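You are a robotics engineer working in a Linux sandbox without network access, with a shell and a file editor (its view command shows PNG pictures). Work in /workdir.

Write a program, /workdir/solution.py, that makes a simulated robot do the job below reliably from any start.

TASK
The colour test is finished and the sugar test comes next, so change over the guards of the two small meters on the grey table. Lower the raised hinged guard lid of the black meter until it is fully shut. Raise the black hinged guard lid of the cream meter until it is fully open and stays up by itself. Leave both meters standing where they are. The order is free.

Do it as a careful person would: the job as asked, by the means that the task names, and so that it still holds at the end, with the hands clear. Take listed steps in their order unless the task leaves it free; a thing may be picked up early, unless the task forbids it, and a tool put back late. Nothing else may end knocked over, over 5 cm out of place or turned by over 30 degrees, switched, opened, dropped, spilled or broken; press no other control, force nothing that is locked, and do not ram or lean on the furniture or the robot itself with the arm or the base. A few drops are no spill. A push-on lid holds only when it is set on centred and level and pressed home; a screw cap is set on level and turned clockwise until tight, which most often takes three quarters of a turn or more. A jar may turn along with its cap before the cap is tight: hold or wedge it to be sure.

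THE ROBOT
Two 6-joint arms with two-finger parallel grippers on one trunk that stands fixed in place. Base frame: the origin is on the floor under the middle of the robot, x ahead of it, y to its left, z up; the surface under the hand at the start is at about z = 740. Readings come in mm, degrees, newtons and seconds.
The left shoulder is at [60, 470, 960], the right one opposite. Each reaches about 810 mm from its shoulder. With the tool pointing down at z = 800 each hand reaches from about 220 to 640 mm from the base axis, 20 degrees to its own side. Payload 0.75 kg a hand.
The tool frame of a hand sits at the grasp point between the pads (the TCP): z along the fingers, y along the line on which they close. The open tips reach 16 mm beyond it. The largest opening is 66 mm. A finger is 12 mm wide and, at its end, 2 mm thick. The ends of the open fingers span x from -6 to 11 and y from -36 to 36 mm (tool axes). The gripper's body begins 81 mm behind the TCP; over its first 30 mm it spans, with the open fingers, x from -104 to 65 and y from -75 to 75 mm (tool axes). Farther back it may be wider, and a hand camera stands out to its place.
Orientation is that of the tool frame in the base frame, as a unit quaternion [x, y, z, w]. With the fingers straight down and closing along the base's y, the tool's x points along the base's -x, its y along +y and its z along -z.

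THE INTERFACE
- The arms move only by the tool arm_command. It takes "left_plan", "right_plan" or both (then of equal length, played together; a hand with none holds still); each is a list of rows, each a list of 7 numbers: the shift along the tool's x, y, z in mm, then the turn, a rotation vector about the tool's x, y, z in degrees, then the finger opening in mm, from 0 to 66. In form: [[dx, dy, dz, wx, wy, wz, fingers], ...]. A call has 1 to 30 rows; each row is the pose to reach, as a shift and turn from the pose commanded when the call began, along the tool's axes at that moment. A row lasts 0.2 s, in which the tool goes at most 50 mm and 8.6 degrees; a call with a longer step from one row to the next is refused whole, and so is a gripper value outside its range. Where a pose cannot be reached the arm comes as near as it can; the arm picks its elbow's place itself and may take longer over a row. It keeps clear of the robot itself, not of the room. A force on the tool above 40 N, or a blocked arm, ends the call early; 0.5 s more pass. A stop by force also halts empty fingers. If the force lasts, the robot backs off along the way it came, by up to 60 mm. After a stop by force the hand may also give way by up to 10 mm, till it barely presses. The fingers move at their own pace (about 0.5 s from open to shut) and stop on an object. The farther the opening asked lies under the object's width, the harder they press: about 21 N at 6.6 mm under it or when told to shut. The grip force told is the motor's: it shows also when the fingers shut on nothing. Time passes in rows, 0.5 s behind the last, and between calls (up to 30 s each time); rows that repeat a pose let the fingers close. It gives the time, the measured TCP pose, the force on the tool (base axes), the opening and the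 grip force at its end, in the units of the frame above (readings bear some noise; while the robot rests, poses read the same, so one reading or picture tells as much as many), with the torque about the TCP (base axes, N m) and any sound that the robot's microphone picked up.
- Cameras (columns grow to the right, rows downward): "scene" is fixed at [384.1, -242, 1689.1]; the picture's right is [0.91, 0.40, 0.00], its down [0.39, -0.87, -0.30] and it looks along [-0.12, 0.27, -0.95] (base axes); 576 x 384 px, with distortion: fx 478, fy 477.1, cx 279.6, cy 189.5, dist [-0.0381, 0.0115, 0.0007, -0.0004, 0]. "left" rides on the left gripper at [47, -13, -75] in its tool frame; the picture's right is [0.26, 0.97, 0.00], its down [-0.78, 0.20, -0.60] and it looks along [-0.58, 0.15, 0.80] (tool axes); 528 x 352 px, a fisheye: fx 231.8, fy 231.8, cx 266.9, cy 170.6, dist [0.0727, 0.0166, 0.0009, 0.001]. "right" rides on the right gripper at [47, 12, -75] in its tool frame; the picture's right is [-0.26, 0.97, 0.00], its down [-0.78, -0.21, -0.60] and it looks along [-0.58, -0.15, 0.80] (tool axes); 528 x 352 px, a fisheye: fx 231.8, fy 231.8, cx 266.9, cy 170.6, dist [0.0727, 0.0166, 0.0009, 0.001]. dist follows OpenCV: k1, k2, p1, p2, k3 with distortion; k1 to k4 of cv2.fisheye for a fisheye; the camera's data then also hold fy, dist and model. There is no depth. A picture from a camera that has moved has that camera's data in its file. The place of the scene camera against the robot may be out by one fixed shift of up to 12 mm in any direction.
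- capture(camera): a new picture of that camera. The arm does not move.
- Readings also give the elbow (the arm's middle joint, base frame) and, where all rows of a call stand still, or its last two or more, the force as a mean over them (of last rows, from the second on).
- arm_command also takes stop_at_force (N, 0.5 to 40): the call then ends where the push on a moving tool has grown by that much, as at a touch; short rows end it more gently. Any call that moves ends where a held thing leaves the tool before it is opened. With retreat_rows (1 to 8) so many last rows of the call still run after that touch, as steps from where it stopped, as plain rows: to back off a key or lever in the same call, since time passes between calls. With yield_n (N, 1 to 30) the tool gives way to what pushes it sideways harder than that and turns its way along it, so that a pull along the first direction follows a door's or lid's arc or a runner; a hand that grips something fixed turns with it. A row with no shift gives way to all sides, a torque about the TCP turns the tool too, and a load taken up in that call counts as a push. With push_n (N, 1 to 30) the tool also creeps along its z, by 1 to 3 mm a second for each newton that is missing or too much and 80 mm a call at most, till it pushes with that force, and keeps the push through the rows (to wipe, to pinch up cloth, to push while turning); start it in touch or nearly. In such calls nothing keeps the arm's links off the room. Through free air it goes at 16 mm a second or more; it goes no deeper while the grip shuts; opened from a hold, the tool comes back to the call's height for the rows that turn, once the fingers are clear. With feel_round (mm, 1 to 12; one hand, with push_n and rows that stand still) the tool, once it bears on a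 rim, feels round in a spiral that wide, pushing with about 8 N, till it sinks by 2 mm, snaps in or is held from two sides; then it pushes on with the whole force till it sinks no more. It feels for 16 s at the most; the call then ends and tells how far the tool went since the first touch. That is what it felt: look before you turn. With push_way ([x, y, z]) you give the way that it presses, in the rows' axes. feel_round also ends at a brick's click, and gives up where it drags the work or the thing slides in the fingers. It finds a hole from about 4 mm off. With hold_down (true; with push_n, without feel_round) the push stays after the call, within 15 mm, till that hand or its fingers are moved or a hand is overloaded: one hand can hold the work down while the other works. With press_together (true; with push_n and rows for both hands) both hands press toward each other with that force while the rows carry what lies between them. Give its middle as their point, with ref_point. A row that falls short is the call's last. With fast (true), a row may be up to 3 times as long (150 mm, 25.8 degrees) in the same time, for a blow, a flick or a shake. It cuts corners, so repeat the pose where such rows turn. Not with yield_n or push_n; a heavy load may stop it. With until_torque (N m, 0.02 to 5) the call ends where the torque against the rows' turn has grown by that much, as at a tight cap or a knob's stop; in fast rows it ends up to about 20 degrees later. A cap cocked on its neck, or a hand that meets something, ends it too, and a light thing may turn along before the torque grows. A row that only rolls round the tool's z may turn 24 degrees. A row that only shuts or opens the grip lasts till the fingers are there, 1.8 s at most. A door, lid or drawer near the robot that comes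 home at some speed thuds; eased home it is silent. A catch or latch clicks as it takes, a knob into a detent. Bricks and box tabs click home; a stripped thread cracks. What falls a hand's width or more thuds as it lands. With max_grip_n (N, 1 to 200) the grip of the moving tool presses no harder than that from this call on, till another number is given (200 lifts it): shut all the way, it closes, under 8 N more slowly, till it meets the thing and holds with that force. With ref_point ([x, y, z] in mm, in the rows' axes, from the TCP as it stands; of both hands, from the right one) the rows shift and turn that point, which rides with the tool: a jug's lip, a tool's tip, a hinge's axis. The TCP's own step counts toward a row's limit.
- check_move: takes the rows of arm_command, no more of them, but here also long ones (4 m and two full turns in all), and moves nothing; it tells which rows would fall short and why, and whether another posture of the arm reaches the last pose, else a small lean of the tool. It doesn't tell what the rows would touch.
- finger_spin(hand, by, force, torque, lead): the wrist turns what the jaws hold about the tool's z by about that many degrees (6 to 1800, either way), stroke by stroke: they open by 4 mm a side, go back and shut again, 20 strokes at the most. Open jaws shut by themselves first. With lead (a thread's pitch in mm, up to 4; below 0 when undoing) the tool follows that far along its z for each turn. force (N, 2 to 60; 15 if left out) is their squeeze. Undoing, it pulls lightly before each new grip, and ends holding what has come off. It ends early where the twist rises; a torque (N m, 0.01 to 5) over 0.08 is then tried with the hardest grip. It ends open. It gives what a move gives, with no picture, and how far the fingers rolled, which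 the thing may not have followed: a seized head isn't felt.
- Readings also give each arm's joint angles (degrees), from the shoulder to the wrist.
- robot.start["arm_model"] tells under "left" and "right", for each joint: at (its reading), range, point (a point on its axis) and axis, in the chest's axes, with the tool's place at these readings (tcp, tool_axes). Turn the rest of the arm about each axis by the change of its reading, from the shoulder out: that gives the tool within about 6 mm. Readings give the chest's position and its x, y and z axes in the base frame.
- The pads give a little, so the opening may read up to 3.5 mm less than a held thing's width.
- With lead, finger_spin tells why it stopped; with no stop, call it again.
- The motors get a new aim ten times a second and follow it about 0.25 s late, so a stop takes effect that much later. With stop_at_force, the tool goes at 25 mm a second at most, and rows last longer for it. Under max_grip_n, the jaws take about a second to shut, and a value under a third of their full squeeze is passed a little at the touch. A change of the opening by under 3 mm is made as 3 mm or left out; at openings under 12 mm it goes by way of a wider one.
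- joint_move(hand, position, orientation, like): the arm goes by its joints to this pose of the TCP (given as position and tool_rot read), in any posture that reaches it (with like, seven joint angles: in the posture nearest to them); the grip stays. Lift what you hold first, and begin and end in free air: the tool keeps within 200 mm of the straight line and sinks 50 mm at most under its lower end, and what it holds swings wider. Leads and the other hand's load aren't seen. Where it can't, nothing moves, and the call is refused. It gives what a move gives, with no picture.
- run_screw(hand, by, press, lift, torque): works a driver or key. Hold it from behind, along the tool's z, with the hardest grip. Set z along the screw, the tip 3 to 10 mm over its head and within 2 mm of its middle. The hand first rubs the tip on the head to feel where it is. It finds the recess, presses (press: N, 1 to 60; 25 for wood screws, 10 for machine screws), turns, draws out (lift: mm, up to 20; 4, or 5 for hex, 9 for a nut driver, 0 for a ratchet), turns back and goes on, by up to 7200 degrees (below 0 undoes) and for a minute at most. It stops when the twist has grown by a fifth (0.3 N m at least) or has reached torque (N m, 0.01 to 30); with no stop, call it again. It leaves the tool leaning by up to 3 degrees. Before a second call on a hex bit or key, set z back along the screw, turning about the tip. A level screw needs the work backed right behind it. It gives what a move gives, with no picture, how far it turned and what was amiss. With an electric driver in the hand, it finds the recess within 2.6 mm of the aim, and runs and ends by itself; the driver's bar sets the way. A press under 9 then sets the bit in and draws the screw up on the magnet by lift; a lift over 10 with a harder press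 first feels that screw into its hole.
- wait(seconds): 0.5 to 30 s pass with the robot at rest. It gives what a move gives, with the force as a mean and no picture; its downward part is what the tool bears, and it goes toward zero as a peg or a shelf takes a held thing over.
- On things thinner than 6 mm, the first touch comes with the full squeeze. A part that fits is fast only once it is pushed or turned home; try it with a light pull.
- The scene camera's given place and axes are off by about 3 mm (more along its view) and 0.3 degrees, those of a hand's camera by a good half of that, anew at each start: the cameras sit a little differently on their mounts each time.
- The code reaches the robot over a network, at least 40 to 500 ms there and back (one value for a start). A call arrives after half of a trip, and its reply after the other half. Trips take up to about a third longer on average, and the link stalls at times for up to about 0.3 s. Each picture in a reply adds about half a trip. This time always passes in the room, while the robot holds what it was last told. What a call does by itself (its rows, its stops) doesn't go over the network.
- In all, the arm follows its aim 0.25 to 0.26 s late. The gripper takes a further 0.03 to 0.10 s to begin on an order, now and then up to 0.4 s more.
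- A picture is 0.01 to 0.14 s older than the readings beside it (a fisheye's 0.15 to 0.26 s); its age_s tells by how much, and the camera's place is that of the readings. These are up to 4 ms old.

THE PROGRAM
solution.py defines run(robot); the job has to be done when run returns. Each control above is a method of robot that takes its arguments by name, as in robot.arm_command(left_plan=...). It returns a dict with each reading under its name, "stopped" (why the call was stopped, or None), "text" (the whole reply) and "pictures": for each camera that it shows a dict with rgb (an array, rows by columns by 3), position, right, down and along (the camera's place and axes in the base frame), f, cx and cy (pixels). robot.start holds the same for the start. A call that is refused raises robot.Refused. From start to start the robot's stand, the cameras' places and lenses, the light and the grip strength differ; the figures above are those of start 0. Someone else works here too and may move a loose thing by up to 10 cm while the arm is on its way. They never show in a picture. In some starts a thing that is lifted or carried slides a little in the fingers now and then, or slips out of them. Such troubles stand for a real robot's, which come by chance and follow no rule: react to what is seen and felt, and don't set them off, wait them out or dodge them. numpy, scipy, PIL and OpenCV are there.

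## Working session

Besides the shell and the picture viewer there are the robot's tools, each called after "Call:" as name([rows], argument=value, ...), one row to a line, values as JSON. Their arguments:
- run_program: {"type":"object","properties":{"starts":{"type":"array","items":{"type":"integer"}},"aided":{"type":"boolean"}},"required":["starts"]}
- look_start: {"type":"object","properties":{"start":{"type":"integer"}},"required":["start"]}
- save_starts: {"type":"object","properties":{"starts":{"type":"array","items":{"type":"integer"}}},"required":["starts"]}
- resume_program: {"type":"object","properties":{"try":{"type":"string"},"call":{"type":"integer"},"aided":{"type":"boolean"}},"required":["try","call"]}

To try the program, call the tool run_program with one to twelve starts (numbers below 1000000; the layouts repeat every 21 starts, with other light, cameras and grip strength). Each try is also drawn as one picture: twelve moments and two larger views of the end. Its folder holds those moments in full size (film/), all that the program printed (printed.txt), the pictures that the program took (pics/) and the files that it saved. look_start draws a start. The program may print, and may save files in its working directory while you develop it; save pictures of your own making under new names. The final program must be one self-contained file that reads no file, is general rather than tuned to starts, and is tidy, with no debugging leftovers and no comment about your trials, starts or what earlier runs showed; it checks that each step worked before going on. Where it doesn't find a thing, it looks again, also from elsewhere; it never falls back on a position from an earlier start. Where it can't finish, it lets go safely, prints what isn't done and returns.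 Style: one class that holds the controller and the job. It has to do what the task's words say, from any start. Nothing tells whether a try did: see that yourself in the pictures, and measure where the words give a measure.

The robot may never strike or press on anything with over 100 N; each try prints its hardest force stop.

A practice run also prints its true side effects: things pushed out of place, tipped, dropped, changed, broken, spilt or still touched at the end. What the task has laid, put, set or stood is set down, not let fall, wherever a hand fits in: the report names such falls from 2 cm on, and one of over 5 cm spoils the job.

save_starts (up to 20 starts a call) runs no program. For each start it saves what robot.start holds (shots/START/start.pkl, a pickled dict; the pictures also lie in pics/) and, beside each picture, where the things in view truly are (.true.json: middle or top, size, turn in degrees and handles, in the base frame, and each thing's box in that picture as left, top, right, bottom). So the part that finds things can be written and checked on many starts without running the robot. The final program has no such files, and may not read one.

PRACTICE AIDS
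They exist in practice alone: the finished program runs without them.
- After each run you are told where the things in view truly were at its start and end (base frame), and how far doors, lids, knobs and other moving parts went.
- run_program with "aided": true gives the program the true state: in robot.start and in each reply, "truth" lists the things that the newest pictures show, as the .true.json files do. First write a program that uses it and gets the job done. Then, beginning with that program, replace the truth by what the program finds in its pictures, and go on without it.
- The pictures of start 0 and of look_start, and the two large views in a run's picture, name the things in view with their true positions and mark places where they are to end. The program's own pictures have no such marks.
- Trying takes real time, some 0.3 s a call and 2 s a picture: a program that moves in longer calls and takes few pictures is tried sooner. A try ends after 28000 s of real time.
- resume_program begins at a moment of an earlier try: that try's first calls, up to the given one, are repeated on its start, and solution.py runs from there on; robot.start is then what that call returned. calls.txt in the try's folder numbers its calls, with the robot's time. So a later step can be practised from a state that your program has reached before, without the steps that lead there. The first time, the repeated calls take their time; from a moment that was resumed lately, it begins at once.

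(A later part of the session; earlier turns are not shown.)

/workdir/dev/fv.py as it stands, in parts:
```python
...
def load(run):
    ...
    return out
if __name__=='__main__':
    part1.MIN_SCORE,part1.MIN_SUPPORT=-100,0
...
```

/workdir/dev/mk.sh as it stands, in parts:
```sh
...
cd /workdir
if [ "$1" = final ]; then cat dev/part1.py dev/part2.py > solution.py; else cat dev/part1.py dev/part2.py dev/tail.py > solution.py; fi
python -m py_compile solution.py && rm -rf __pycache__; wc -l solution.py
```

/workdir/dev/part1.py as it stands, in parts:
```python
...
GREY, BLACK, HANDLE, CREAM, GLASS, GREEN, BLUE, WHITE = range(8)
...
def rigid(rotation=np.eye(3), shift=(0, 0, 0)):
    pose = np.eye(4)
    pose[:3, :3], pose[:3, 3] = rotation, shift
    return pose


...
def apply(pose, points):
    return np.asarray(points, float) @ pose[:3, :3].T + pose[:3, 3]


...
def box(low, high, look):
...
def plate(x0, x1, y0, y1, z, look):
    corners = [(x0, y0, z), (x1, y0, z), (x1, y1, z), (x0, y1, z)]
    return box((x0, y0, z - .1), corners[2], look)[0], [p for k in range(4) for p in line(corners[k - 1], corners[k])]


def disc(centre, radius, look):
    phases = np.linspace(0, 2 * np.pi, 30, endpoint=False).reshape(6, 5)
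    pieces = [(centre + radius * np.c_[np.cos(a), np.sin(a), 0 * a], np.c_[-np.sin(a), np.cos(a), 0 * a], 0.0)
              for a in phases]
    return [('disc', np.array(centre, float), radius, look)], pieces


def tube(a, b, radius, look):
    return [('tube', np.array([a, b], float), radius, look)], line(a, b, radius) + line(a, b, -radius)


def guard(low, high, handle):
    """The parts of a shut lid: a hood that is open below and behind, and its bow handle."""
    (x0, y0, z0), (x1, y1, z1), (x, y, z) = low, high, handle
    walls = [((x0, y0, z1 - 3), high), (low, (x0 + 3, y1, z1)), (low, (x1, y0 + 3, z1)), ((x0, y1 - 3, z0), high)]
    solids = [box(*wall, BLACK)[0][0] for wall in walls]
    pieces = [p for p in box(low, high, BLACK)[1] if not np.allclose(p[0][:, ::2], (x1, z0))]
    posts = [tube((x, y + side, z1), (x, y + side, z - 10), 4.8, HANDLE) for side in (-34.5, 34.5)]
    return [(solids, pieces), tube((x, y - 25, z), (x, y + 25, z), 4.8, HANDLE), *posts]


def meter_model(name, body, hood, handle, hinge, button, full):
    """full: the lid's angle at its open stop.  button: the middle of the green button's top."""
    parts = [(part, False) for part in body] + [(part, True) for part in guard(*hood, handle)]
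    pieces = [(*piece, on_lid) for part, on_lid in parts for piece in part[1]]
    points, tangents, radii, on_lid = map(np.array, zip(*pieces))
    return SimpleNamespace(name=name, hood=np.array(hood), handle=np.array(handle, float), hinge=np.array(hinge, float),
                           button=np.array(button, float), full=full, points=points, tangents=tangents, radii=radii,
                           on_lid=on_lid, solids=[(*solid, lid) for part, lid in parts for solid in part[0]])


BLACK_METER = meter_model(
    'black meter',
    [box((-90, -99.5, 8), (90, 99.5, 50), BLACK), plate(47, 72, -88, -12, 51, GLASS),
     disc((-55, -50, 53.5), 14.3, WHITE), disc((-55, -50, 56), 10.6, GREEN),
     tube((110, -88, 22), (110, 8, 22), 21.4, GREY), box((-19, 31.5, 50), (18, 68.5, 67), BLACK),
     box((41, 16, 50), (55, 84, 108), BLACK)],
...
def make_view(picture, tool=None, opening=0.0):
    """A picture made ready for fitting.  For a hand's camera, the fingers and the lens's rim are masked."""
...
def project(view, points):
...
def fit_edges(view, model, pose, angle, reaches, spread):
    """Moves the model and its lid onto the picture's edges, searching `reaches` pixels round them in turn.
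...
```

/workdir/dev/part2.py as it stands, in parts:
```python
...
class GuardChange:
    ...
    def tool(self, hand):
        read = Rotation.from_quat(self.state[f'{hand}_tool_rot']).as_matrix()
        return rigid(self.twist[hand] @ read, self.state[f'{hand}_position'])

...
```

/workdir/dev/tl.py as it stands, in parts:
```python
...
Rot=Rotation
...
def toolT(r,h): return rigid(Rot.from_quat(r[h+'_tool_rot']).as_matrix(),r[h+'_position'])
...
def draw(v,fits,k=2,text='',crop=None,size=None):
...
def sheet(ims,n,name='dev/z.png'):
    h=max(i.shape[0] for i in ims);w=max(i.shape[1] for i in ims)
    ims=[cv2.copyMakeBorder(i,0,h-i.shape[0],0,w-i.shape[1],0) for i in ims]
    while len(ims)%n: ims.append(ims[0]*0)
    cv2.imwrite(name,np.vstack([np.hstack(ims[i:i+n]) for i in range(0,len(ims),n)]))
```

```bash
cd /workdir; cat > dev/st.py <<'E'
import sys,re,glob
for d in sorted(sum((glob.glob(f'runs/{a}*') for a in sys.argv[1:]),[])):
    L=open(d+'/debug.txt').read().splitlines(); out={'b':[],'c':[]}; m='b'; kind=''; F=max(int(x) for x in re.findall(r' F (\d+)','\n'.join(L)))
    for l in L:
        if ' FIT ' in l:
            m='b' if 'black' in l else 'c'; kind='T' if 'track' in l else ('S' if 'locate' in l else 'F'); sc=re.search(r'sc (-?\d+) su ([\d.]+)',l)
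            if not sc: out[m].append(kind+':NONE')
            elif kind=='S': out[m].append('S%s/%s'%(sc[1],sc[2][1:]))
        elif 'SEE' in l:
            a=float(re.search(r' a (-?[\d.]+)',l)[1]); t=re.search(r'TRUE a (-?[\d.]+)',l); bar=[float(x) for x in re.search(r'bar \[(.*?)\]',l)[1].split()]
            out[m].append(kind+('%.1f(%+.1f)'%(abs(float(t[1])),a-float(t[1])) if t else '%.1f'%a)+('[%.0f,%.0f]'%(bar[1],bar[2]) if kind=='T' else '')+('' if kind=='T' and float(sc[2])>.55 or kind!='T' and int(sc[1])>22 and float(sc[2])>.6 else '<%s/%s>'%(sc[1],sc[2])))
        elif l.startswith('!!'): out[m].append(l[15:].replace(' None','').upper())
    print(d[5:],'Fmax',F)
    for m in 'bc': print('   ',m,' '.join(out[m]))
E
python dev/st.py 007; grep -A3 -B12 "!!" runs/007_start2/debug.txt | cut -c1-190 | head -60
```

```text
007_start1 Fmax 35
    b S44/.76 F115.0(-0.9) F115.0(+0.9) T114.0(+0.2)[-1,-2]<5/0.52> T87.0(+1.5)[-1,-1]<6/0.54> T60.0(+0.2)[-1,2] T32.2(-6.7)[-7,10] T14.3(-1.3)[-1,2] THUD T0.0(-2.1)[1,3] F0.0(+0.4)
    c S76/.85 F0.0(-0.4) F0.0(-0.1) T0.7(+0.0)[2,0] T28.2(-0.5)[2,1] T56.2(-1.0)[2,1] T84.7(-1.7)[1,1] T104.9(-1.3)[1,4] T110.0(-0.6)[2,5]<16/0.54> F110.0(+0.0)
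007_start2 Fmax 29
    b S44/.73 F:NONE S44/.73 F115.0(-9.7)<13/0.46> F115.0(-112.4)<21/0.55> F115.0(-0.1) F115.0(+0.6) F115.0(-0.3) T114.9(+1.5)[-2,-0]<4/0.47> T:NONE T:NONE T:NONE T:NONE T:NONE F0.0(+0.3)
    c S80/.88 F0.0(-0.7) F0.0(-0.4) T0.0(-0.1)[2,0] T26.3(-0.4)[2,1] T53.4(-0.4)[3,-0] T81.4(-0.9)[2,-1] T102.3(-0.3)[2,-0] T110.0(-0.1)[4,-3] F110.0(+0.2)
007_start3 Fmax 34
    b S33/.65 F115.0(+0.2) F115.0(+0.6) T114.9(+1.3)[-2,0]<6/0.51> T86.7(+1.2)[-2,1] T60.2(+0.5)[-1,5]<5/0.52> T32.2(+0.5)[-1,5]<5/0.54> T7.7(+0.5)[-1,2] T0.0(+0.7)[4,0] F0.0(+1.3) F0.0(-0.7) F0.0(-0.1)
    c S74/.78 F0.0(-0.4) F0.0(-0.3) T0.0(+0.5)[-1,0] T22.5(-0.1)[2,4] T48.7(-0.3)[2,-1] T77.3(-0.2)[2,-0] T102.0(-0.2)[2,2] T110.0(+0.0)[2,-2] F110.0(-0.5)
007_start4 Fmax 30
    b S44/.77 F115.0(+1.5) F115.0(+1.0) T112.4(+1.2)[-2,-0]<5/0.48> T84.8(+2.8)[-3,2] T57.3(+1.4)[-2,7]<4/0.48> T:NONE T8.1(-5.1)[-9,10]<5/0.52> T1.4(+1.4)[-3,-0]<4/0.50> THUD T0.0(+1.3)[3,-2]<4/0.46> F0.0(+1.7) F0.0(-0.3) F0.0(+0.0)
    c S80/.85 F0.0(-0.3) F0.0(-1.0) T2.1(-0.4)[0,0] T28.9(-0.3)[-1,5] T56.1(-0.3)[-2,3] T83.3(-0.2)[-2,2] T102.0(+0.3)[-2,2] T109.8(+0.0)[1,-1] F110.0(-0.7)
007_start5 Fmax 30
    b S45/.77 F115.0(+0.4) F115.0(+0.8) T112.4(-1.0)[-4,-5]<3/0.46> T:NONE T54.9(+0.4)[-4,0]<5/0.52> T:NONE T7.1(+1.0)[-2,4]<6/0.53> T0.0(-9.2)[-5,8]<4/0.49> F0.0(+0.4)
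    c S78/.85 F0.0(-0.9) F0.0(-0.6) T1.3(+0.5)[-0,-0] T27.9(+0.2)[-0,3] T55.1(-0.5)[0,1] T82.8(-1.2)[0,1] T101.5(-1.2)[0,1] T110.0(-0.6)[0,0] F110.0(-0.3)
007_start7 Fmax 27
    b S39/.71 F115.0(-1.0) F115.0(+1.1) T110.1(+1.7)[-4,-4]<4/0.47> T81.9(+1.4)[-6,-3]<5/0.53> T54.4(+0.7)[-5,4] T27.0(+1.8)[-4,5]<5/0.48> T6.9(+0.3)[-4,8] THUD T0.0(-8.5)[-7,10] F0.0(+0.3)
    c S73/.87 F0.0(-0.3) F0.0(-0.7) T1.3(+0.2)[-0,0] T28.7(-0.4)[0,1] T55.9(-0.6)[1,1] T83.4(-1.3)[1,-1] T102.8(-0.2)[-1,0] T109.3(-1.3)[1,2] T110.0(+0.0)[1,3] F110.0(-0.4)
```

```bash
cd /workdir; cat > dev/fv2.py <<'E'
from fv import *
ims=[]
for spec in sys.argv[1:]:
    run,idx=spec.split(':'); E=[e for e in load(run) if e.hand and e.M is BLACK_METER]
    for k in idx.split(','):
        e=E[int(k)]; f=e.fit or SimpleNamespace(pose=e.guess[0],angle=e.guess[1])
        ims.append(draw(e.v,[(e.M,f)],1.5,'%s %d true %s fit %s'%(run,e.i,e.true,e.fit and round(e.fit.angle,1))))
sheet(ims,2)
E
python dev/fv2.py 007_start2:0,1,2,3,6,8; grep -n "" runs/007_start2/debug.txt | cut -c1-190 | sed -n 3,32p
```

```text
3:  3   FIT find:locate<approach black meter sc 44 su 0.73/1.00 doubt 1.03 1.3s
4:  4  16.6 r go<travel<approach 25 to [ 498.6 -213.1 1040. ] err [-0.2  2.  -6.7 -0.1  0.7  0.3] F 29 w 65.9 0.2 J [ 18  36   0  48  35 102 119]
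5:  5  18.3 r go<travel<approach 3 to [ 515.9 -203.   984.8] err [-1.1  0.8 -6.2 -0.4  1.2  0.2] F 5 w 65.9 0.0 J [ 18  42   0  49  35  97 116]
6:  6   FIT find:observe<approach black meter NONE 0.6s
7:  7  20.4 l go<travel<park<locate 1 to [ 300.  480. 1080.] err [ 1.1  0.4 -1.7 -0.2  0.6 -0.3] F 12 w 65.9 0.1 J [ -2 -22   0 108   0  94  -3]
8:  8  22.3 r go<travel<park<locate 4 to [ 493.3 -214.7 1040. ] err [  1.4   1.2 -11.3  -0.    0.8   0.4] F 10 w 65.9 0.1 J [ 18  36   0  50  36 103 118]
9:  9  28.5 r go<travel<park<locate 26 to [ 300. -480. 1080.] err [-5.4 -0.3  4.3  0.6 -1.1 -0.5] F 14 w 65.9 0.0 J [ -3 -24   0 109   1  94  -3]
10: 10   FIT find:locate<approach black meter sc 44 su 0.73/1.00 doubt 1.02 1.4s
11: 11  36.4 r go<travel<approach 26 to [ 498.7 -213.2 1040. ] err [-1.7 -0.6  2.4 -0.4 -0.7 -0.1] F 26 w 65.9 0.0 J [ 18  34   0  49  34 102 119]
12: 12  38.3 r go<travel<approach 4 to [ 515.9 -203.1  984.7] err [ 0.7  2.5 -2.2 -0.1 -0.1 -0.1] F 23 w 65.9 0.1 J [ 18  41   0  49  35  96 116]
13: 13   FIT find:observe<approach black meter sc 13 su 0.46/0.24 doubt 1.27 0.8s
14:      SEE observe<approach a 105.3 pos [ 365.  -205.9  752.6] twist [1.9 1.7 2.3] bar [ -2.8 -31.5  94.5] TRUE a 115.0 at [401.0, -200.0] yaw 0
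15: 14  41.4 r go<approach 5 to [ 473.6 -191.1  977.9] err [-0.3  1.5 -5.6 -0.2  0.  -0.1] F 26 w 65.9 0.1 J [ 22  29   0  71  31  83 114]
16: 15   FIT find:observe<approach black meter sc 21 su 0.55/0.04 doubt 9.60 0.8s
17:      SEE observe<approach a 2.6 pos [ 375.2 -193.9  728.2] twist [ 6.5 -2.3  3.3] bar [-26.6 -95.3 129.3] TRUE a 115.0 at [401.0, -200.0] yaw 0
18: 16  44.4 r go<travel<approach 4 to [ 473.3 -189.6 1040. ] err [ 1.3  0.2 -1.8 -0.4 -0.  -0.1] F 10 w 65.9 0.1 J [ 22  28   0  59  30  93 121]
19: 17  47.0 r go<travel<approach 8 to [ 323.6 -180.9 1040. ] err [-1.5  1.9  3.3  0.2 -1.2 -0.2] F 17 w 65.9 0.1 J [ 49  -6   0 103  -3  64 140]
20: 18  48.9 r go<travel<approach 4 to [ 323.6 -180.9  970.7] err [-1.8  0.9  3.5  0.2 -0.5  0.1] F 7 w 65.9 0.1 J [ 49  -4   0 113  -3  51 140]
21: 19   FIT find:observe<approach black meter sc 32 su 0.79/0.77 doubt 1.08 0.8s
22:      SEE observe<approach a 114.9 pos [ 381.1 -198.3  737.4] twist [1.3 1.2 3.9] bar [ -4.7 136.6 117.8] TRUE a 115.0 at [401.0, -200.0] yaw 0
23: 20  51.8 r go<travel<approach 4 to [ 321.8 -180.  1040. ] err [ 1.5  0.3  0.4  0.3 -0.   0.2] F 10 w 65.9 0.1 J [ 49  -6   0 103  -2  63 139]
24: 21  55.0 r go<travel<approach 10 to [ 494.5 -212.1 1040. ] err [ 1.1 -0.5 -2.2  0.5  0.7 -0.3] F 29 w 65.9 0.1 J [ 18  32   0  54  35  98 121]
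25: 22  56.9 r go<travel<approach 4 to [ 511.7 -201.9  980.6] err [ 0.9 -0.7 -3.9  0.2  0.6 -0.1] F 9 w 65.9 0.1 J [ 18  38   0  56  34  92 117]
26: 23   FIT find:observe<approach black meter sc 31 su 0.67/0.49 doubt 1.15 0.9s
27:      SEE observe<approach a 115.6 pos [ 374.5 -193.6  728.1] twist [ 6.7 -2.9  3.3] bar [-10.6  -9.2 116. ] TRUE a 115.0 at [401.0, -200.0] yaw 0
28: 24  60.1 r go<approach 5 to [ 495.3 -179.7  942. ] err [-0.1 -1.  -6.3 -0.2  0.3 -0.1] F 27 w 65.9 0.1 J [ 22  41   0  57  30  91 121]
29: 25   FIT find:observe<approach black meter sc 30 su 0.65/0.50 doubt 0.81 0.8s
30:      SEE observe<approach a 114.7 pos [ 375.4 -195.1  728.6] twist [ 7.  -2.1  3.2] bar [ 3.1 -1.3 65.4] TRUE a 115.0 at [401.0, -200.0] yaw 0
31: 26  63.1 r grip<take_handle 3 to [ 495.2 -180.7  935.7] err [ 0.3  0.  -0.2 -0.1 -0.1  0.1] F 11 w 28.2 0.1 J [ 22  41   0  57  30  91 121]
32: 27  65.3 r go<take_handle 6 to [ 484.2 -162.2  912.5] err [ 0.4 -0.4 -3.5 -0.4 -0.   0.1] F 15 w 28.2 0.0 J [ 25  41   0  62  30  85 120]
```

View /workdir/dev/z.png

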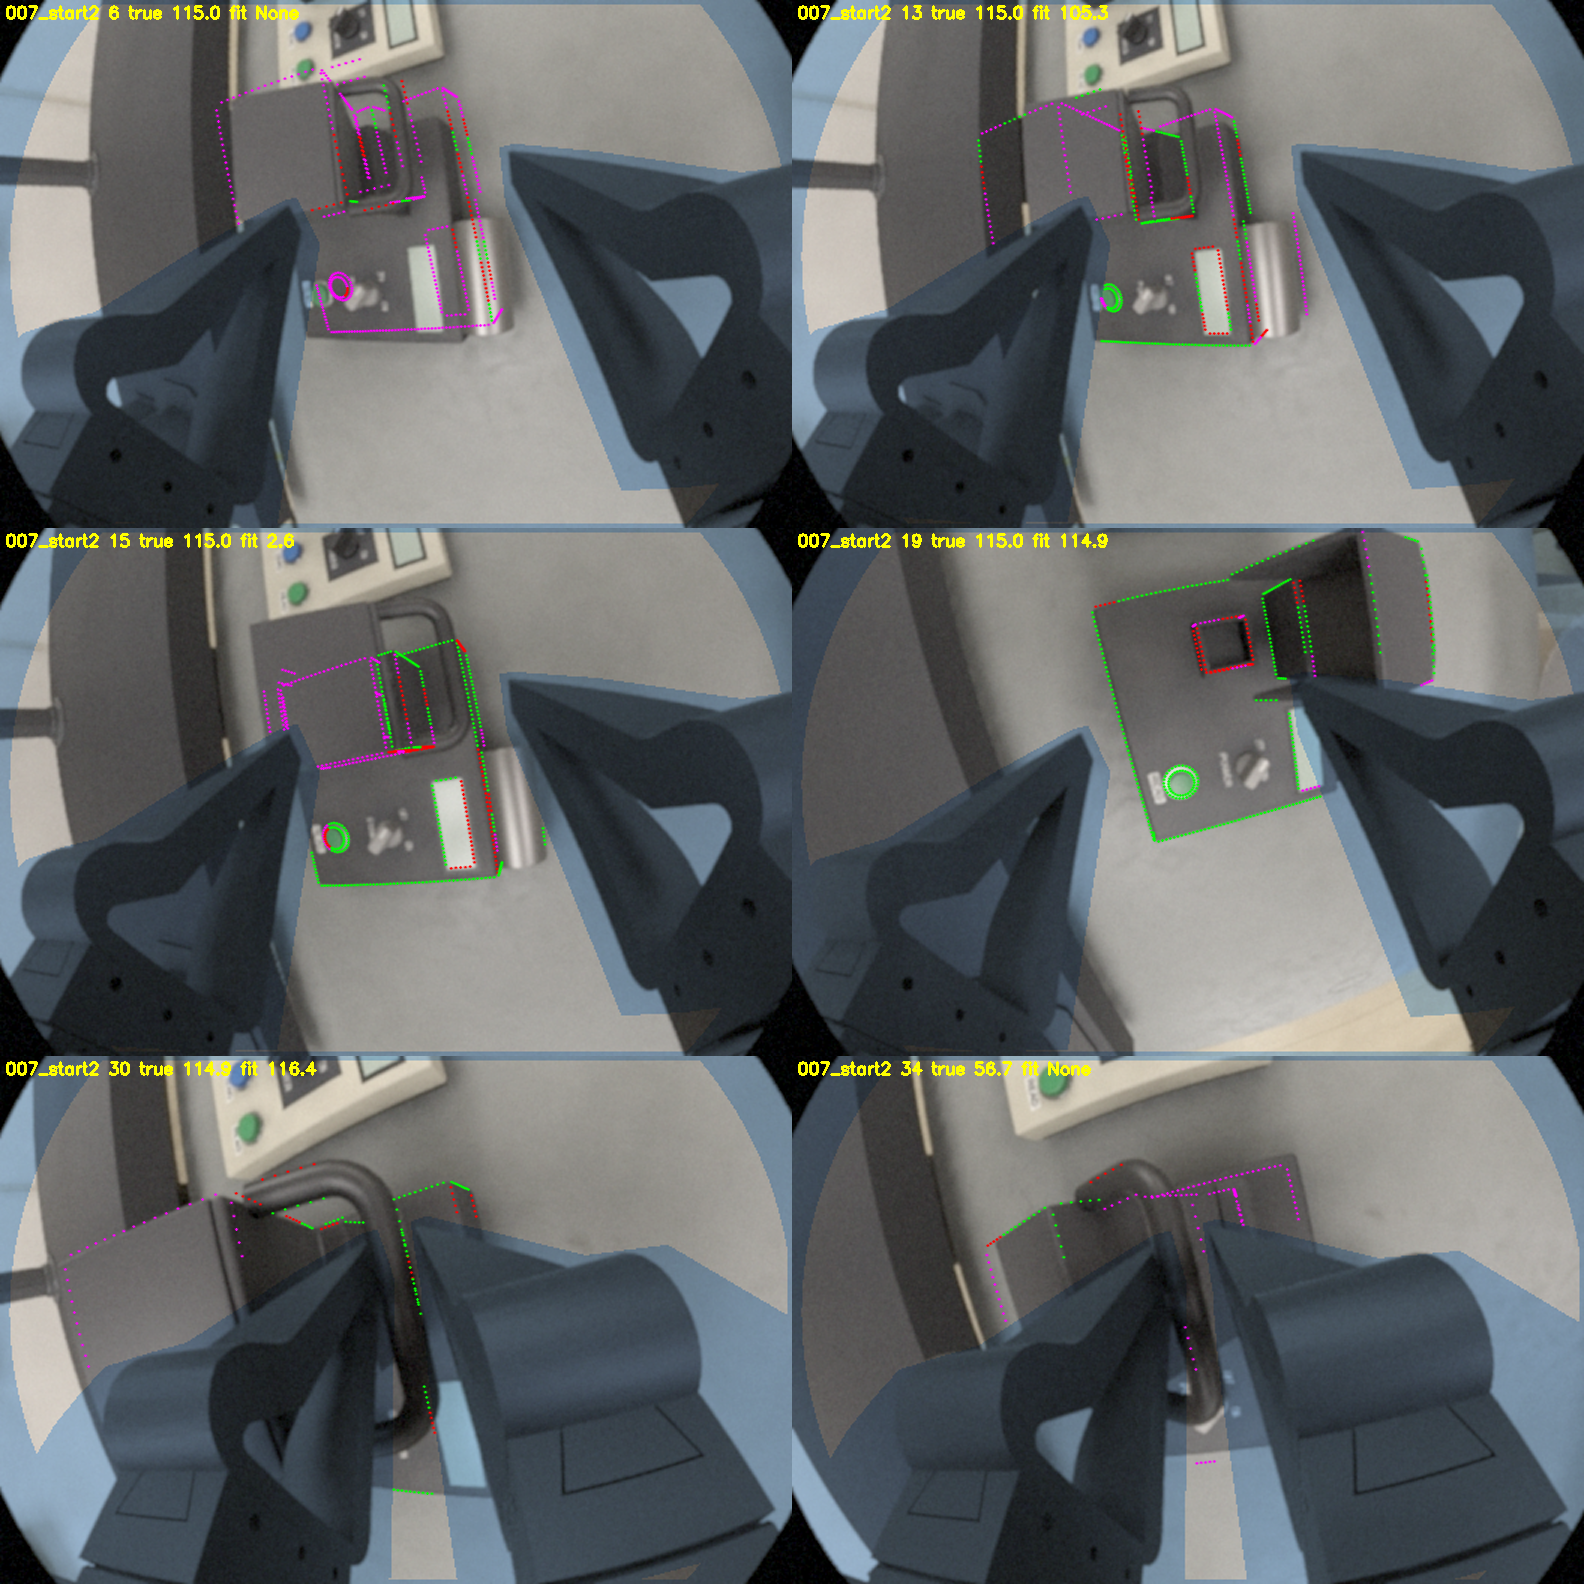

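```bash
cd /workdir; cat > dev/tw.py <<'E'
from fv import *
import re
for d in sorted(glob.glob('runs/007*')):
    run=d[5:]; L=open(d+'/debug.txt').read().splitlines(); C=pickle.load(open(d+'/calls.pkl','rb')); print(run)
    for k,l in enumerate(L):
        if 'SEE' in l and ('observe' in l or 'cream' in L[k-1] and '1' in run[-1]):
            i=int(L[k-1][:3]); h='right' if 'black' in L[k-1] else 'left'
            if float(re.search(r'su [\d.]+/([\d.]+)',L[k-1])[1])<.3: continue
            st=[r for n,_,r in C[:i] if 'left_position' in r][-1]
            tw=np.array([float(x) for x in re.search(r'twist \[(.*?)\]',l)[1].split()]); R=toolT(st,h)[:3,:3]
            print('  ',h[0],'base',tw,'tool',R.T@tw,re.search(r'pos \[.*?\]',l)[0],np.round(st[h+'_joint angles']).astype(int))
E
python dev/tw.py
```

```text
007_start1
   r base [ 3.8  0.1 -1.7] tool [-0.4  4.1  0.9] pos [ 431.7 -196.7  730. ] [ 18  41   0  48  31  91 111]
   r base [ 4.3  1.1 -2.1] tool [0.5 4.7 1.4] pos [ 428.2 -194.9  729.3] [ 21  48   0  42  29  92 113]
   r base [ 3.4  1.3 -2.6] tool [-0.   2.6  3.7] pos [ 433.5 -196.2  734.3] [ 42   6   0 110   4  40 122]
   l base [-0.5  0.9  2.3] tool [-0.1 -0.1 -2.5] pos [431.7  67.8 736.3] [ 44   5   0 110   4  41 129]
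   l base [-0.9  1.1  2. ] tool [-0.3  0.3 -2.4] pos [430.9  66.9 736.6] [ 44  11   0 109   6  36 125]
   l base [-0.8  1.3  2.3] tool [-0.4  0.1 -2.7] pos [430.2  66.5 735.7] [ 45  21   0 106   4  27 127]
   l base [-0.7  1.3  2.2] tool [-0.3  0.4 -2.6] pos [430.3  67.2 734.9] [ 39  24   0  94  18  44 114]
   l base [-0.5  1.3  2.1] tool [-0.3  0.6 -2.4] pos [430.3  67.6 735.2] [ 34  31   0  79  24  60 111]
   l base [-0.4  1.2  1.9] tool [-0.2  0.8 -2.1] pos [430.8  67.7 735.2] [ 29  43   0  58  29  76 113]
   l base [-0.5  1.5  1.7] tool [-0.5  0.9 -2.1] pos [429.2  67.1 734.8] [ 27  50   0  48  31  80 113]
   l base [-0.4  1.4  1.6] tool [-0.4  0.7 -2. ] pos [429.9  66.8 734.4] [ 26  51   0  48  31  78 110]
   l base [-0.4  1.9  1.9] tool [-0.7  0.8 -2.5] pos [431.1  66.5 735.1] [ 23  48   0  42  31  87 112]
007_start2
   r base [1.3 1.2 3.9] tool [ 2.   2.2 -3.1] pos [ 381.1 -198.3  737.4] [ 49  -4   0 113  -3  51 140]
   r base [ 6.7 -2.9  3.3] tool [ 0.5  5.4 -5.9] pos [ 374.5 -193.6  728.1] [ 18  38   0  56  34  92 117]
   r base [ 7.  -2.1  3.2] tool [ 1.   5.4 -5.8] pos [ 375.4 -195.1  728.6] [ 22  41   0  57  30  91 121]
   r base [1.1 0.3 1.3] tool [ 0.5  1.4 -0.9] pos [ 378.  -198.6  736.5] [ 50   0   0 116  -6  43 143]
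   l base [-3.   2.6  5.4] tool [-0.5  1.3 -6.5] pos [380.6  67.9 738.4] [ 49   0   0 116   1  39 136]
   l base [-3.3  2.6  5.5] tool [-0.3  1.6 -6.7] pos [379.8  65.7 739. ] [ 51   4   0 116  -1  34 132]
   l base [-1.9  3.2  4.3] tool [-1.   3.3 -4.5] pos [375.9  68.8 735.4] [ 24  46   0  47  32  92 113]
007_start3
   r base [ 0.3  2.1 -7. ] tool [-1.4  2.7  6.6] pos [ 377.4 -246.6  735.5] [ 13  37   0  58  34  97 109]
   r base [ 0.   1.7 -7.2] tool [-1.8  2.4  6.7] pos [ 377.8 -247.8  735.1] [ 16  37   0  63  32  92 102]
   r base [ 3.   1.6 -6.8] tool [-1.4  0.8  7.4] pos [ 381.  -251.3  735.3] [ 37  -9   0 128  15  36 106]
   r base [ 4.1  0.2 -6.5] tool [-2.5  1.9  7. ] pos [ 385.9 -249.8  735.3] [ 38 -12   0 123   8  46 113]
   r base [ 3.7  0.6 -6.7] tool [-2.   1.6  7.3] pos [ 384.2 -251.1  734.7] [ 38  -6   0 123   8  40 113]
   l base [ 0.8 -1.  -1.3] tool [ 0.5 -0.4  1.7] pos [378.2  19.1 741.3] [ 55   7   0 108  -2  41 143]
   l base [ 0.6 -0.9 -1.5] tool [ 0.3 -0.1  1.8] pos [378.3  18.9 741.7] [ 55  10   0 109  -2  36 144]
   l base [ 1.4 -0.  -0.6] tool [-0.1 -1.5  0.1] pos [379.5  20.7 746.1] [ 28  48   0  41  36  90 122]
007_start4
   r base [-0.3  3.4 -6.1] tool [-0.1  0.8  6.9] pos [ 426.2 -198.7  738.1] [ 19  41   0  49  32  89 112]
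   r base [-0.   3.1 -6.2] tool [-0.4  1.5  6.8] pos [ 426.3 -197.1  735.9] [ 20  46   0  46  32  91 106]
   r base [ 2.1  2.8 -6.2] tool [0.1 0.2 7.1] pos [ 428.1 -199.3  737. ] [ 38   3   0 114  12  36 111]
   r base [ 2.1  1.5 -6. ] tool [-0.8  0.2  6.5] pos [ 431.6 -200.6  737.7] [ 40  -1   0 110   7  45 116]
   r base [ 2.4  1.7 -6.1] tool [-0.7  0.6  6.7] pos [ 431.  -199.2  736.7] [ 40   5   0 110   8  40 115]
   l base [ 0.1  1.7 -0.9] tool [-1.9  0.2  0.3] pos [431.4  65.6 741.5] [ 43   3   0 112   6  41 127]
   l base [ 0.4  1.5 -0.6] tool [-1.6 -0.2  0.2] pos [431.2  64.8 742. ] [ 45  10   0 109   2  34 131]
   l base [-1.5  1.5 -2.4] tool [-2.6  1.2  1.5] pos [433.6  68.6 736.6] [ 23  44   0  48  29  81 113]
007_start5
   r base [ 2.3 -1.1  1.1] tool [-0.   1.8 -2.1] pos [ 375.2 -196.5  734.6] [ 19  40   0  52  35  95 116]
   r base [ 2.3 -1.2  1.1] tool [-0.1  1.8 -2.2] pos [ 375.4 -196.6  733.5] [ 22  39   0  59  33  89 116]
   r base [ 0.2 -1.1  1.8] tool [-0.5  0.7 -1.9] pos [ 382.1 -199.9  735.8] [ 47  -1   0 118   1  39 134]
   l base [ 0.1 -0.6 -0.4] tool [ 0.4 -0.   0.6] pos [381.4  72.3 742.5] [ 46  -1   0 114   7  44 129]
   l base [-0.6 -0.5 -0.6] tool [0.3 0.7 0.6] pos [381.2  71.  743.2] [ 49   4   0 117   3  34 134]
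   l base [ 0.6  0.3 -0.1] tool [-0.2 -0.6 -0.3] pos [383.7  71.6 745.7] [ 22  45   0  48  36  93 117]
007_start7
   r base [-1.3 -3.7  0.6] tool [-3.  -1.3 -2.2] pos [ 430.3 -199.4  738.2] [ 18  42   0  48  30  87 110]
   r base [-0.4 -2.6  0.2] tool [-2.2 -0.4 -1.4] pos [ 425.8 -197.8  739.1] [ 19  47   0  43  35  93 115]
   r base [-1.  -3.4  2.2] tool [-2.4 -0.3 -3.4] pos [ 431.4 -203.   733.8] [ 39   5   0 110  10  40 123]
   l base [ 1.8 -1.8 -2. ] tool [ 0.9 -1.2  2.9] pos [432.9  71.2 740.7] [ 43   5   0 109   6  40 125]
   l base [ 1.7 -1.8 -2. ] tool [ 0.9 -1.1  2.9] pos [434.1  71.3 740.3] [ 43  10   0 108  10  36 125]
   l base [ 2.9 -0.4 -0.8] tool [ 0.  -3.   0.6] pos [433.3  73.7 745.3] [ 22  45   0  45  34  84 110]
```

```bash
cd /workdir; python - <<'E'
s=open('dev/part1.py').read()
old=s[s.index("    posts = [tube("):s.index("def meter_model")]
s=s.replace(old,'''    half = [(-34.5, z1), (-34.5, z - 10), (-31.6, z - 2.9), (-24.5, z)]
    bow = [(x, y + side, height) for side, height in half + [(-side, height) for side, height in half[::-1]]]
    return [(solids, pieces)] + [tube(a, b, 4.8, HANDLE) for a, b in zip(bow, bow[1:])]


''')
open('dev/part1.py','w').write(s)
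E
cat > dev/ref.py <<'E'
# reference fits by a broad search, using the true lid angle as the start
from fv import *
from multiprocessing import Pool
def job(run):
    out=[]; rng=np.random.default_rng(0); prev={}
    for e in load(run):
        if not e.hand or e.true is None: continue
        track=e.w<20; tcp=e.v.tool[:3,3]; best=None
        base=e.fit.pose if e.fit else e.guess[0]
        for it in range(60 if track or not e.fit or e.fit.score<25 else 8):
            p=best.pose if best and it%2 else (base if it%4 else e.guess[0])
            sc=(1.5 if track else 3.5)*(it>0); R=Rot.from_rotvec(rng.normal(0,sc,3),degrees=True).as_matrix()
            p=rigid(R,tcp-R@tcp+rng.normal(0,sc*1.5,3))@p
            f=fit_edges(e.v,e.M,p,e.true,(12,10,7,5,4,3,2,2),(10,10,10,3,3,3,.1))
            if f and (best is None or f.score>best.score): best=f
        f=fit_edges(e.v,e.M,best.pose,e.true,(3,2,2),(10,10,10,3,3,3,10))
        out.append(dict(run=run,i=e.i,M=e.M.name,lens=e.v.lens,tool=e.v.tool,w=e.w,true=e.true,pose=best.pose,score=best.score,support=best.support,lid=best.lid_support,free=f.angle,track=track,guess=e.guess))
    return out
if __name__=='__main__':
    D=pickle.load(open('dev/ref.pkl','rb')) if os.path.exists('dev/ref.pkl') else []
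    runs=[d[5:] for a in sys.argv[1:] for d in sorted(glob.glob(f'runs/{a}*'))]
    D=[d for d in D if d['run'] not in runs]
    with Pool(2) as p:
        for o in p.imap(job,runs):
            D+=o
            for m in 'bc': print(o[0]['run'],m,' '.join('%s%.0f:%.0f/%.2f/%.2f(%+.1f)'%('FT'[d['track']],abs(d['true']),d['score'],d['support'],d['lid'],d['free']-d['true']) for d in o if d['M'][0]==m).replace('/0.','/.'))
    pickle.dump(D,open('dev/ref.pkl','wb'))
E
time python dev/ref.py 006 007 | grep " b "
```

```text
006_start0 b F115:33/.69/.55(+0.5) F115:36/.72/.72(-0.3) T86:8/.58/.64(+1.2) T60:10/.71/.79(-0.3) T32:10/.74/.74(-0.0) T9:11/.74/.78(+0.4) T0:10/.70/.82(-0.8) F0:35/.79/.80(-0.1)
006_start1 b F115:38/.72/.67(+1.3) F112:32/.72/.75(-0.1) T84:8/.59/.66(-0.6) T56:7/.62/.69(+0.0) T28:9/.68/.59(-1.6) T4:10/.73/.74(-1.0) T0:13/.79/.80(-0.2) F0:36/.81/.80(+0.1)
007_start1 b F115:35/.71/.65(+1.5) F115:33/.72/.66(+0.8) T114:8/.59/.61(-2.0) T87:8/.61/.66(+1.5) T60:9/.70/.79(-0.1) T32:8/.67/.68(+0.2) T14:11/.73/.74(+0.5) T0:10/.71/.72(-2.6) F0:33/.80/.75(+0.6)
007_start2 b F115:29/.64/.45(+1.4) F115:28/.63/.43(+1.2) F115:29/.64/.60(+1.7) F115:34/.79/.79(+0.5) F115:31/.64/.47(+0.7) F115:30/.64/.49(+0.2) T115:9/.61/.71(+0.5) T87:10/.63/.68(-0.4) T57:8/.64/.69(-0.2) T29:8/.58/.55(-2.5) T1:8/.57/.41(+0.4) T0:10/.63/.55(-2.7) F0:31/.74/.67(+0.4)
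007_start3 b F115:40/.71/.54(+0.6) F115:34/.69/.56(+0.6) T115:12/.65/.67(+0.9) T87:10/.63/.66(+0.4) T60:9/.67/.75(+0.2) T32:10/.75/.77(+0.3) T8:14/.86/.85(+0.3) T0:13/.73/.70(+0.3) F0:32/.76/.73(+1.2) F0:42/.81/.72(-0.3) F0:38/.83/.82(-0.1)
007_start4 b F115:37/.72/.63(+1.7) F115:30/.67/.59(+0.8) T112:8/.59/.61(-1.1) T85:8/.59/.63(-0.2) T57:7/.60/.65(-0.2) T29:7/.59/.58(+0.1) T8:10/.67/.70(+0.3) T1:8/.65/.74(-0.8) T0:8/.59/.59(+0.8) F0:27/.70/.54(+1.4) F0:35/.72/.64(-0.4) F0:31/.74/.66(+0.0)
007_start5 b F115:31/.64/.43(+0.9) F115:30/.65/.47(+0.7) T112:7/.59/.63(+0.5) T81:6/.52/.59(-1.1) T55:8/.61/.72(+1.1) T26:6/.55/.53(-1.8) T7:8/.58/.68(-1.1) T0:7/.55/.58(-2.6) F0:28/.70/.70(+0.4)
007_start7 b F115:29/.70/.66(-1.0) F115:31/.67/.64(+1.0) T110:8/.55/.55(-0.6) T82:8/.58/.61(+0.3) T54:9/.68/.74(-0.6) T27:7/.57/.60(-1.1) T7:11/.69/.70(-1.4) T0:8/.60/.67(+1.3) F0:35/.79/.76(+0.3)
real	2m41.445s
user	4m54.732s
sys	0m0.679s
```

```bash
cd /workdir; cat > dev/rv.py <<'E'
from tl import *
D=[d for d in pickle.load(open('dev/ref.pkl','rb')) if d['M'][0]=='b']
ims=[]
for spec in sys.argv[1:]:
    run,k=spec.split(':'); d=[d for d in D if d['run'].endswith(run)][int(k)]
    v=make_view(d['lens'],d['tool'],d['w']); f=SimpleNamespace(pose=d['pose'],angle=d['true'])
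    c=project(v,apply(d['pose'],[(30,20,110)]))[0]
    c=(250,125)
    g=v.lens['rgb']; v.lens=dict(v.lens,rgb=np.clip(g*1.5,0,255).astype(np.uint8))
    ims.append(draw(v,[(BLACK_METER,f)],3,'%s %d true %s'%(run,d['i'],d['true']),crop=(*c,250)))
sheet(ims,2)
E
python dev/rv.py 7_start3:1 7_start5:1 7_start3:8 7_start1:7
```

```text
(no output)
```

View /workdir/dev/z.png

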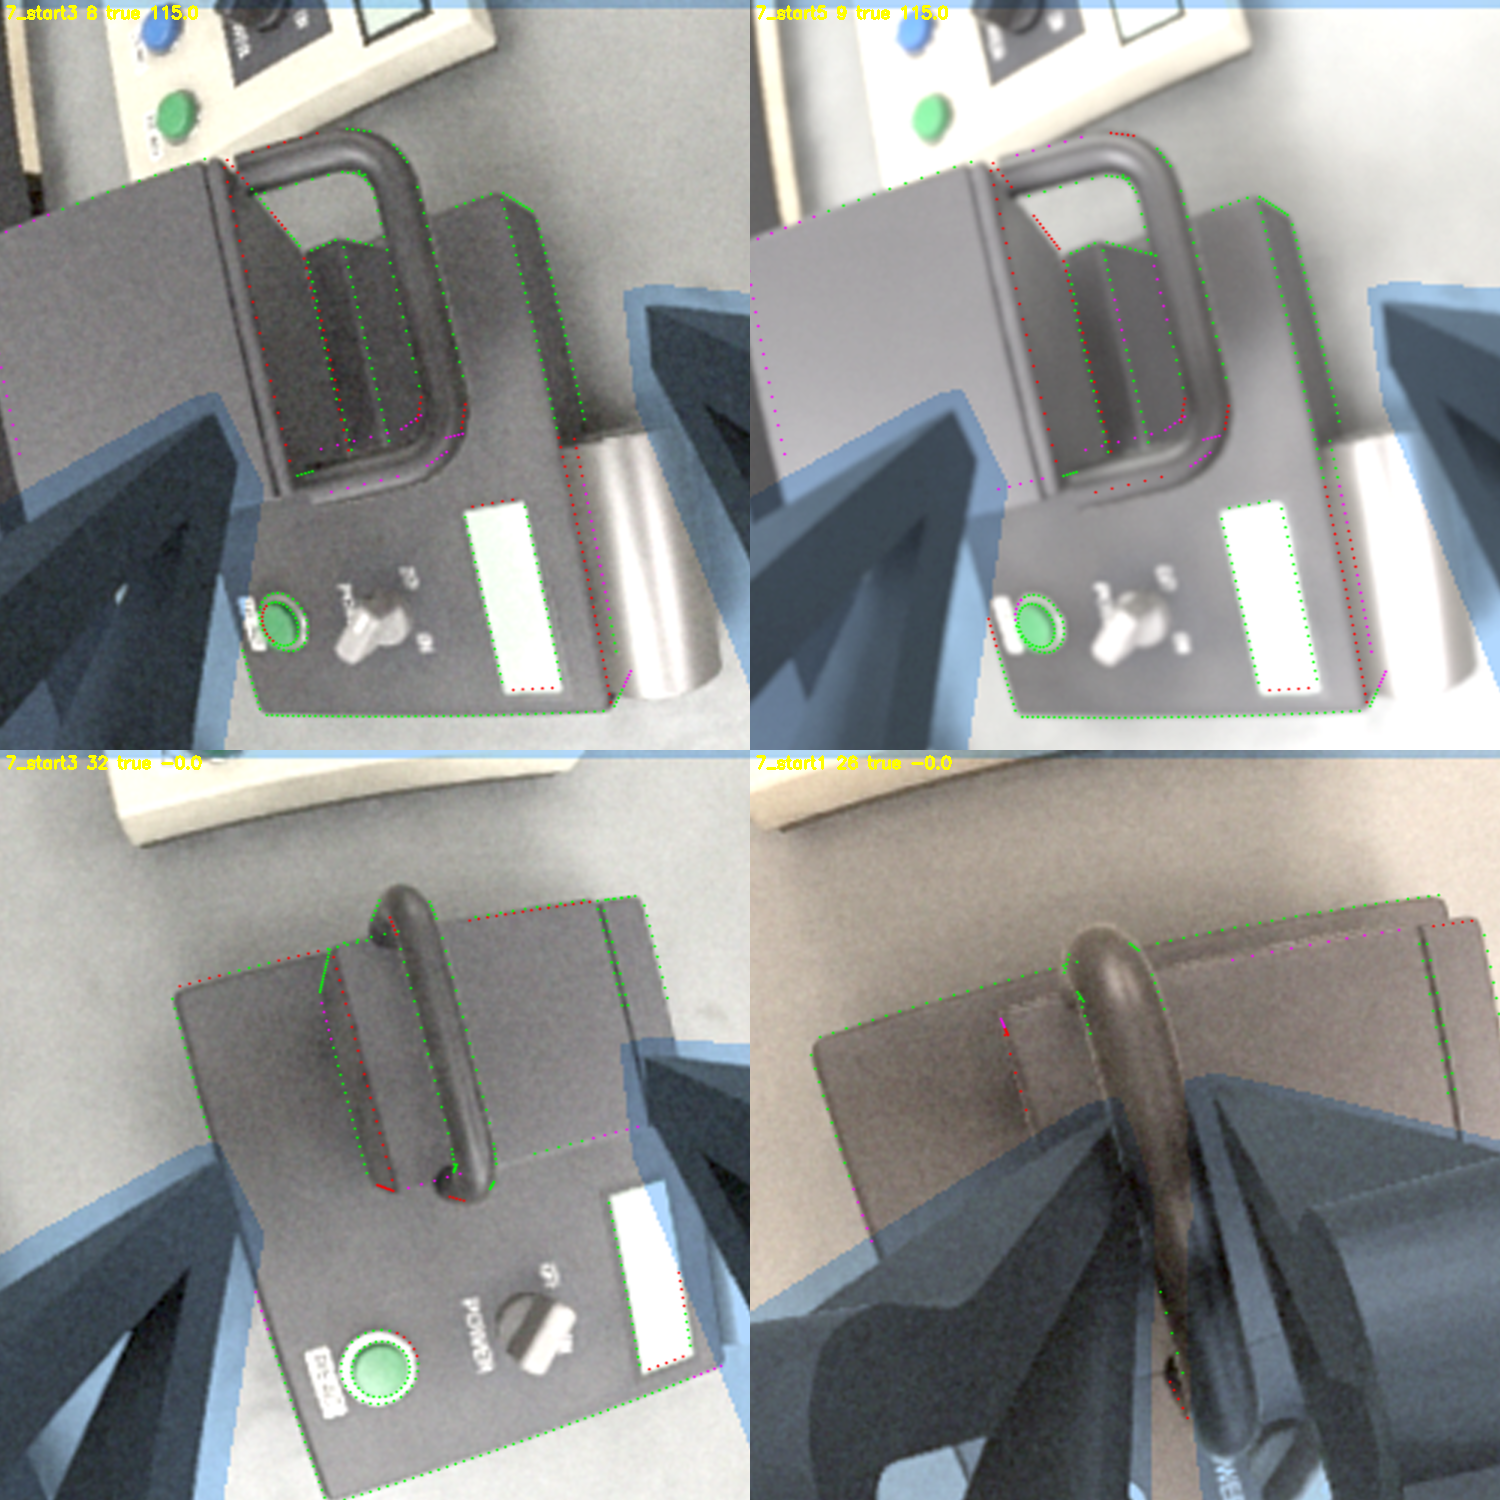

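```bash
cd /workdir; cat > dev/dims.py <<'E'
from tl import *
from multiprocessing import Pool
D=[d for d in pickle.load(open('dev/ref.pkl','rb')) if d['M'][0]=='b']
D=[d for k,d in enumerate(D) if not d['track'] or k%2]
for d in D: d['v']=make_view(d['lens'],d['tool'],d['w'])
P=dict(bx=90,by=99.5,bz=50,d0=47,d1=72,d2=-88,d3=-12,hx0=-40.6,hx1=37.5,hy=34,hz0=51.5,hz1=110.7,ax=-25.2,az=143.1,k0=41,k1=55,kz=108,ky=34,s=18.5,sx=-.5,sz=67)
def model(p):
    p=SimpleNamespace(**p)
    return meter_model('black meter',[box((-p.bx,-p.by,8),(p.bx,p.by,p.bz),BLACK),plate(p.d0,p.d1,p.d2,p.d3,51,GLASS),disc((-55,-50,53.5),14.3,WHITE),disc((-55,-50,56),10.6,GREEN),
     tube((110,-88,22),(110,8,22),21.4,GREY),box((p.sx-p.s,50-p.s,50),(p.sx+p.s,50+p.s,p.sz),BLACK),box((p.k0,50-p.ky,50),(p.k1,50+p.ky,p.kz),BLACK)],
     hood=((p.hx0,50-p.hy,p.hz0),(p.hx1,50+p.hy,p.hz1)),handle=(p.ax,50,p.az),hinge=(41,50,110),button=(-55,-50,56),full=115)
def total(p):
    M=model(p)
    return sum(fit_edges(d['v'],M,d['pose'],d['true'],(2,2),(10,10,10,3,3,3,.1)).score for d in D)
if __name__=='__main__':
  with Pool(2) as pool:
    cur=total(P); print(len(D),cur)
    for step in (.6,.6,.4,.3):
        for k in P:
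            c=[dict(P,**{k:round(P[k]+s*step,2)}) for s in (-1,1)]; t=pool.map(total,c)
            if max(t)>cur+.5: cur=max(t); P=c[int(np.argmax(t))]
        print(round(cur),P,flush=True)
E
time python dev/dims.py
```

```text
55 1245.7424252690193
1337 {'bx': 89.4, 'by': 98.9, 'bz': 50, 'd0': 47.6, 'd1': 72.6, 'd2': -88.6, 'd3': -12, 'hx0': -40.6, 'hx1': 37.5, 'hy': 34, 'hz0': 52.1, 'hz1': 110.7, 'ax': -25.8, 'az': 143.7, 'k0': 41, 'k1': 54.4, 'kz': 108, 'ky': 34, 's': 17.9, 'sx': -0.5, 'sz': 67}
1363 {'bx': 88.8, 'by': 98.9, 'bz': 50.6, 'd0': 47.6, 'd1': 72.6, 'd2': -89.2, 'd3': -12, 'hx0': -40.0, 'hx1': 37.5, 'hy': 34.6, 'hz0': 52.7, 'hz1': 110.7, 'ax': -25.8, 'az': 143.7, 'k0': 41, 'k1': 53.8, 'kz': 108.6, 'ky': 34, 's': 17.3, 'sx': -0.5, 'sz': 67}
1374 {'bx': 88.8, 'by': 98.9, 'bz': 50.2, 'd0': 47.6, 'd1': 72.6, 'd2': -88.8, 'd3': -12, 'hx0': -39.6, 'hx1': 37.1, 'hy': 34.6, 'hz0': 52.3, 'hz1': 110.7, 'ax': -25.8, 'az': 143.7, 'k0': 41, 'k1': 53.8, 'kz': 108.6, 'ky': 34, 's': 17.3, 'sx': -0.5, 'sz': 67}
1378 {'bx': 88.8, 'by': 98.9, 'bz': 50.2, 'd0': 47.6, 'd1': 72.9, 'd2': -88.8, 'd3': -12, 'hx0': -39.6, 'hx1': 37.1, 'hy': 34.6, 'hz0': 52.3, 'hz1': 110.7, 'ax': -25.8, 'az': 143.7, 'k0': 41, 'k1': 53.8, 'kz': 108.3, 'ky': 34.3, 's': 17.3, 'sx': -0.5, 'sz': 67}
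real	1m9.032s
user	2m13.584s
sys	0m0.390s
```

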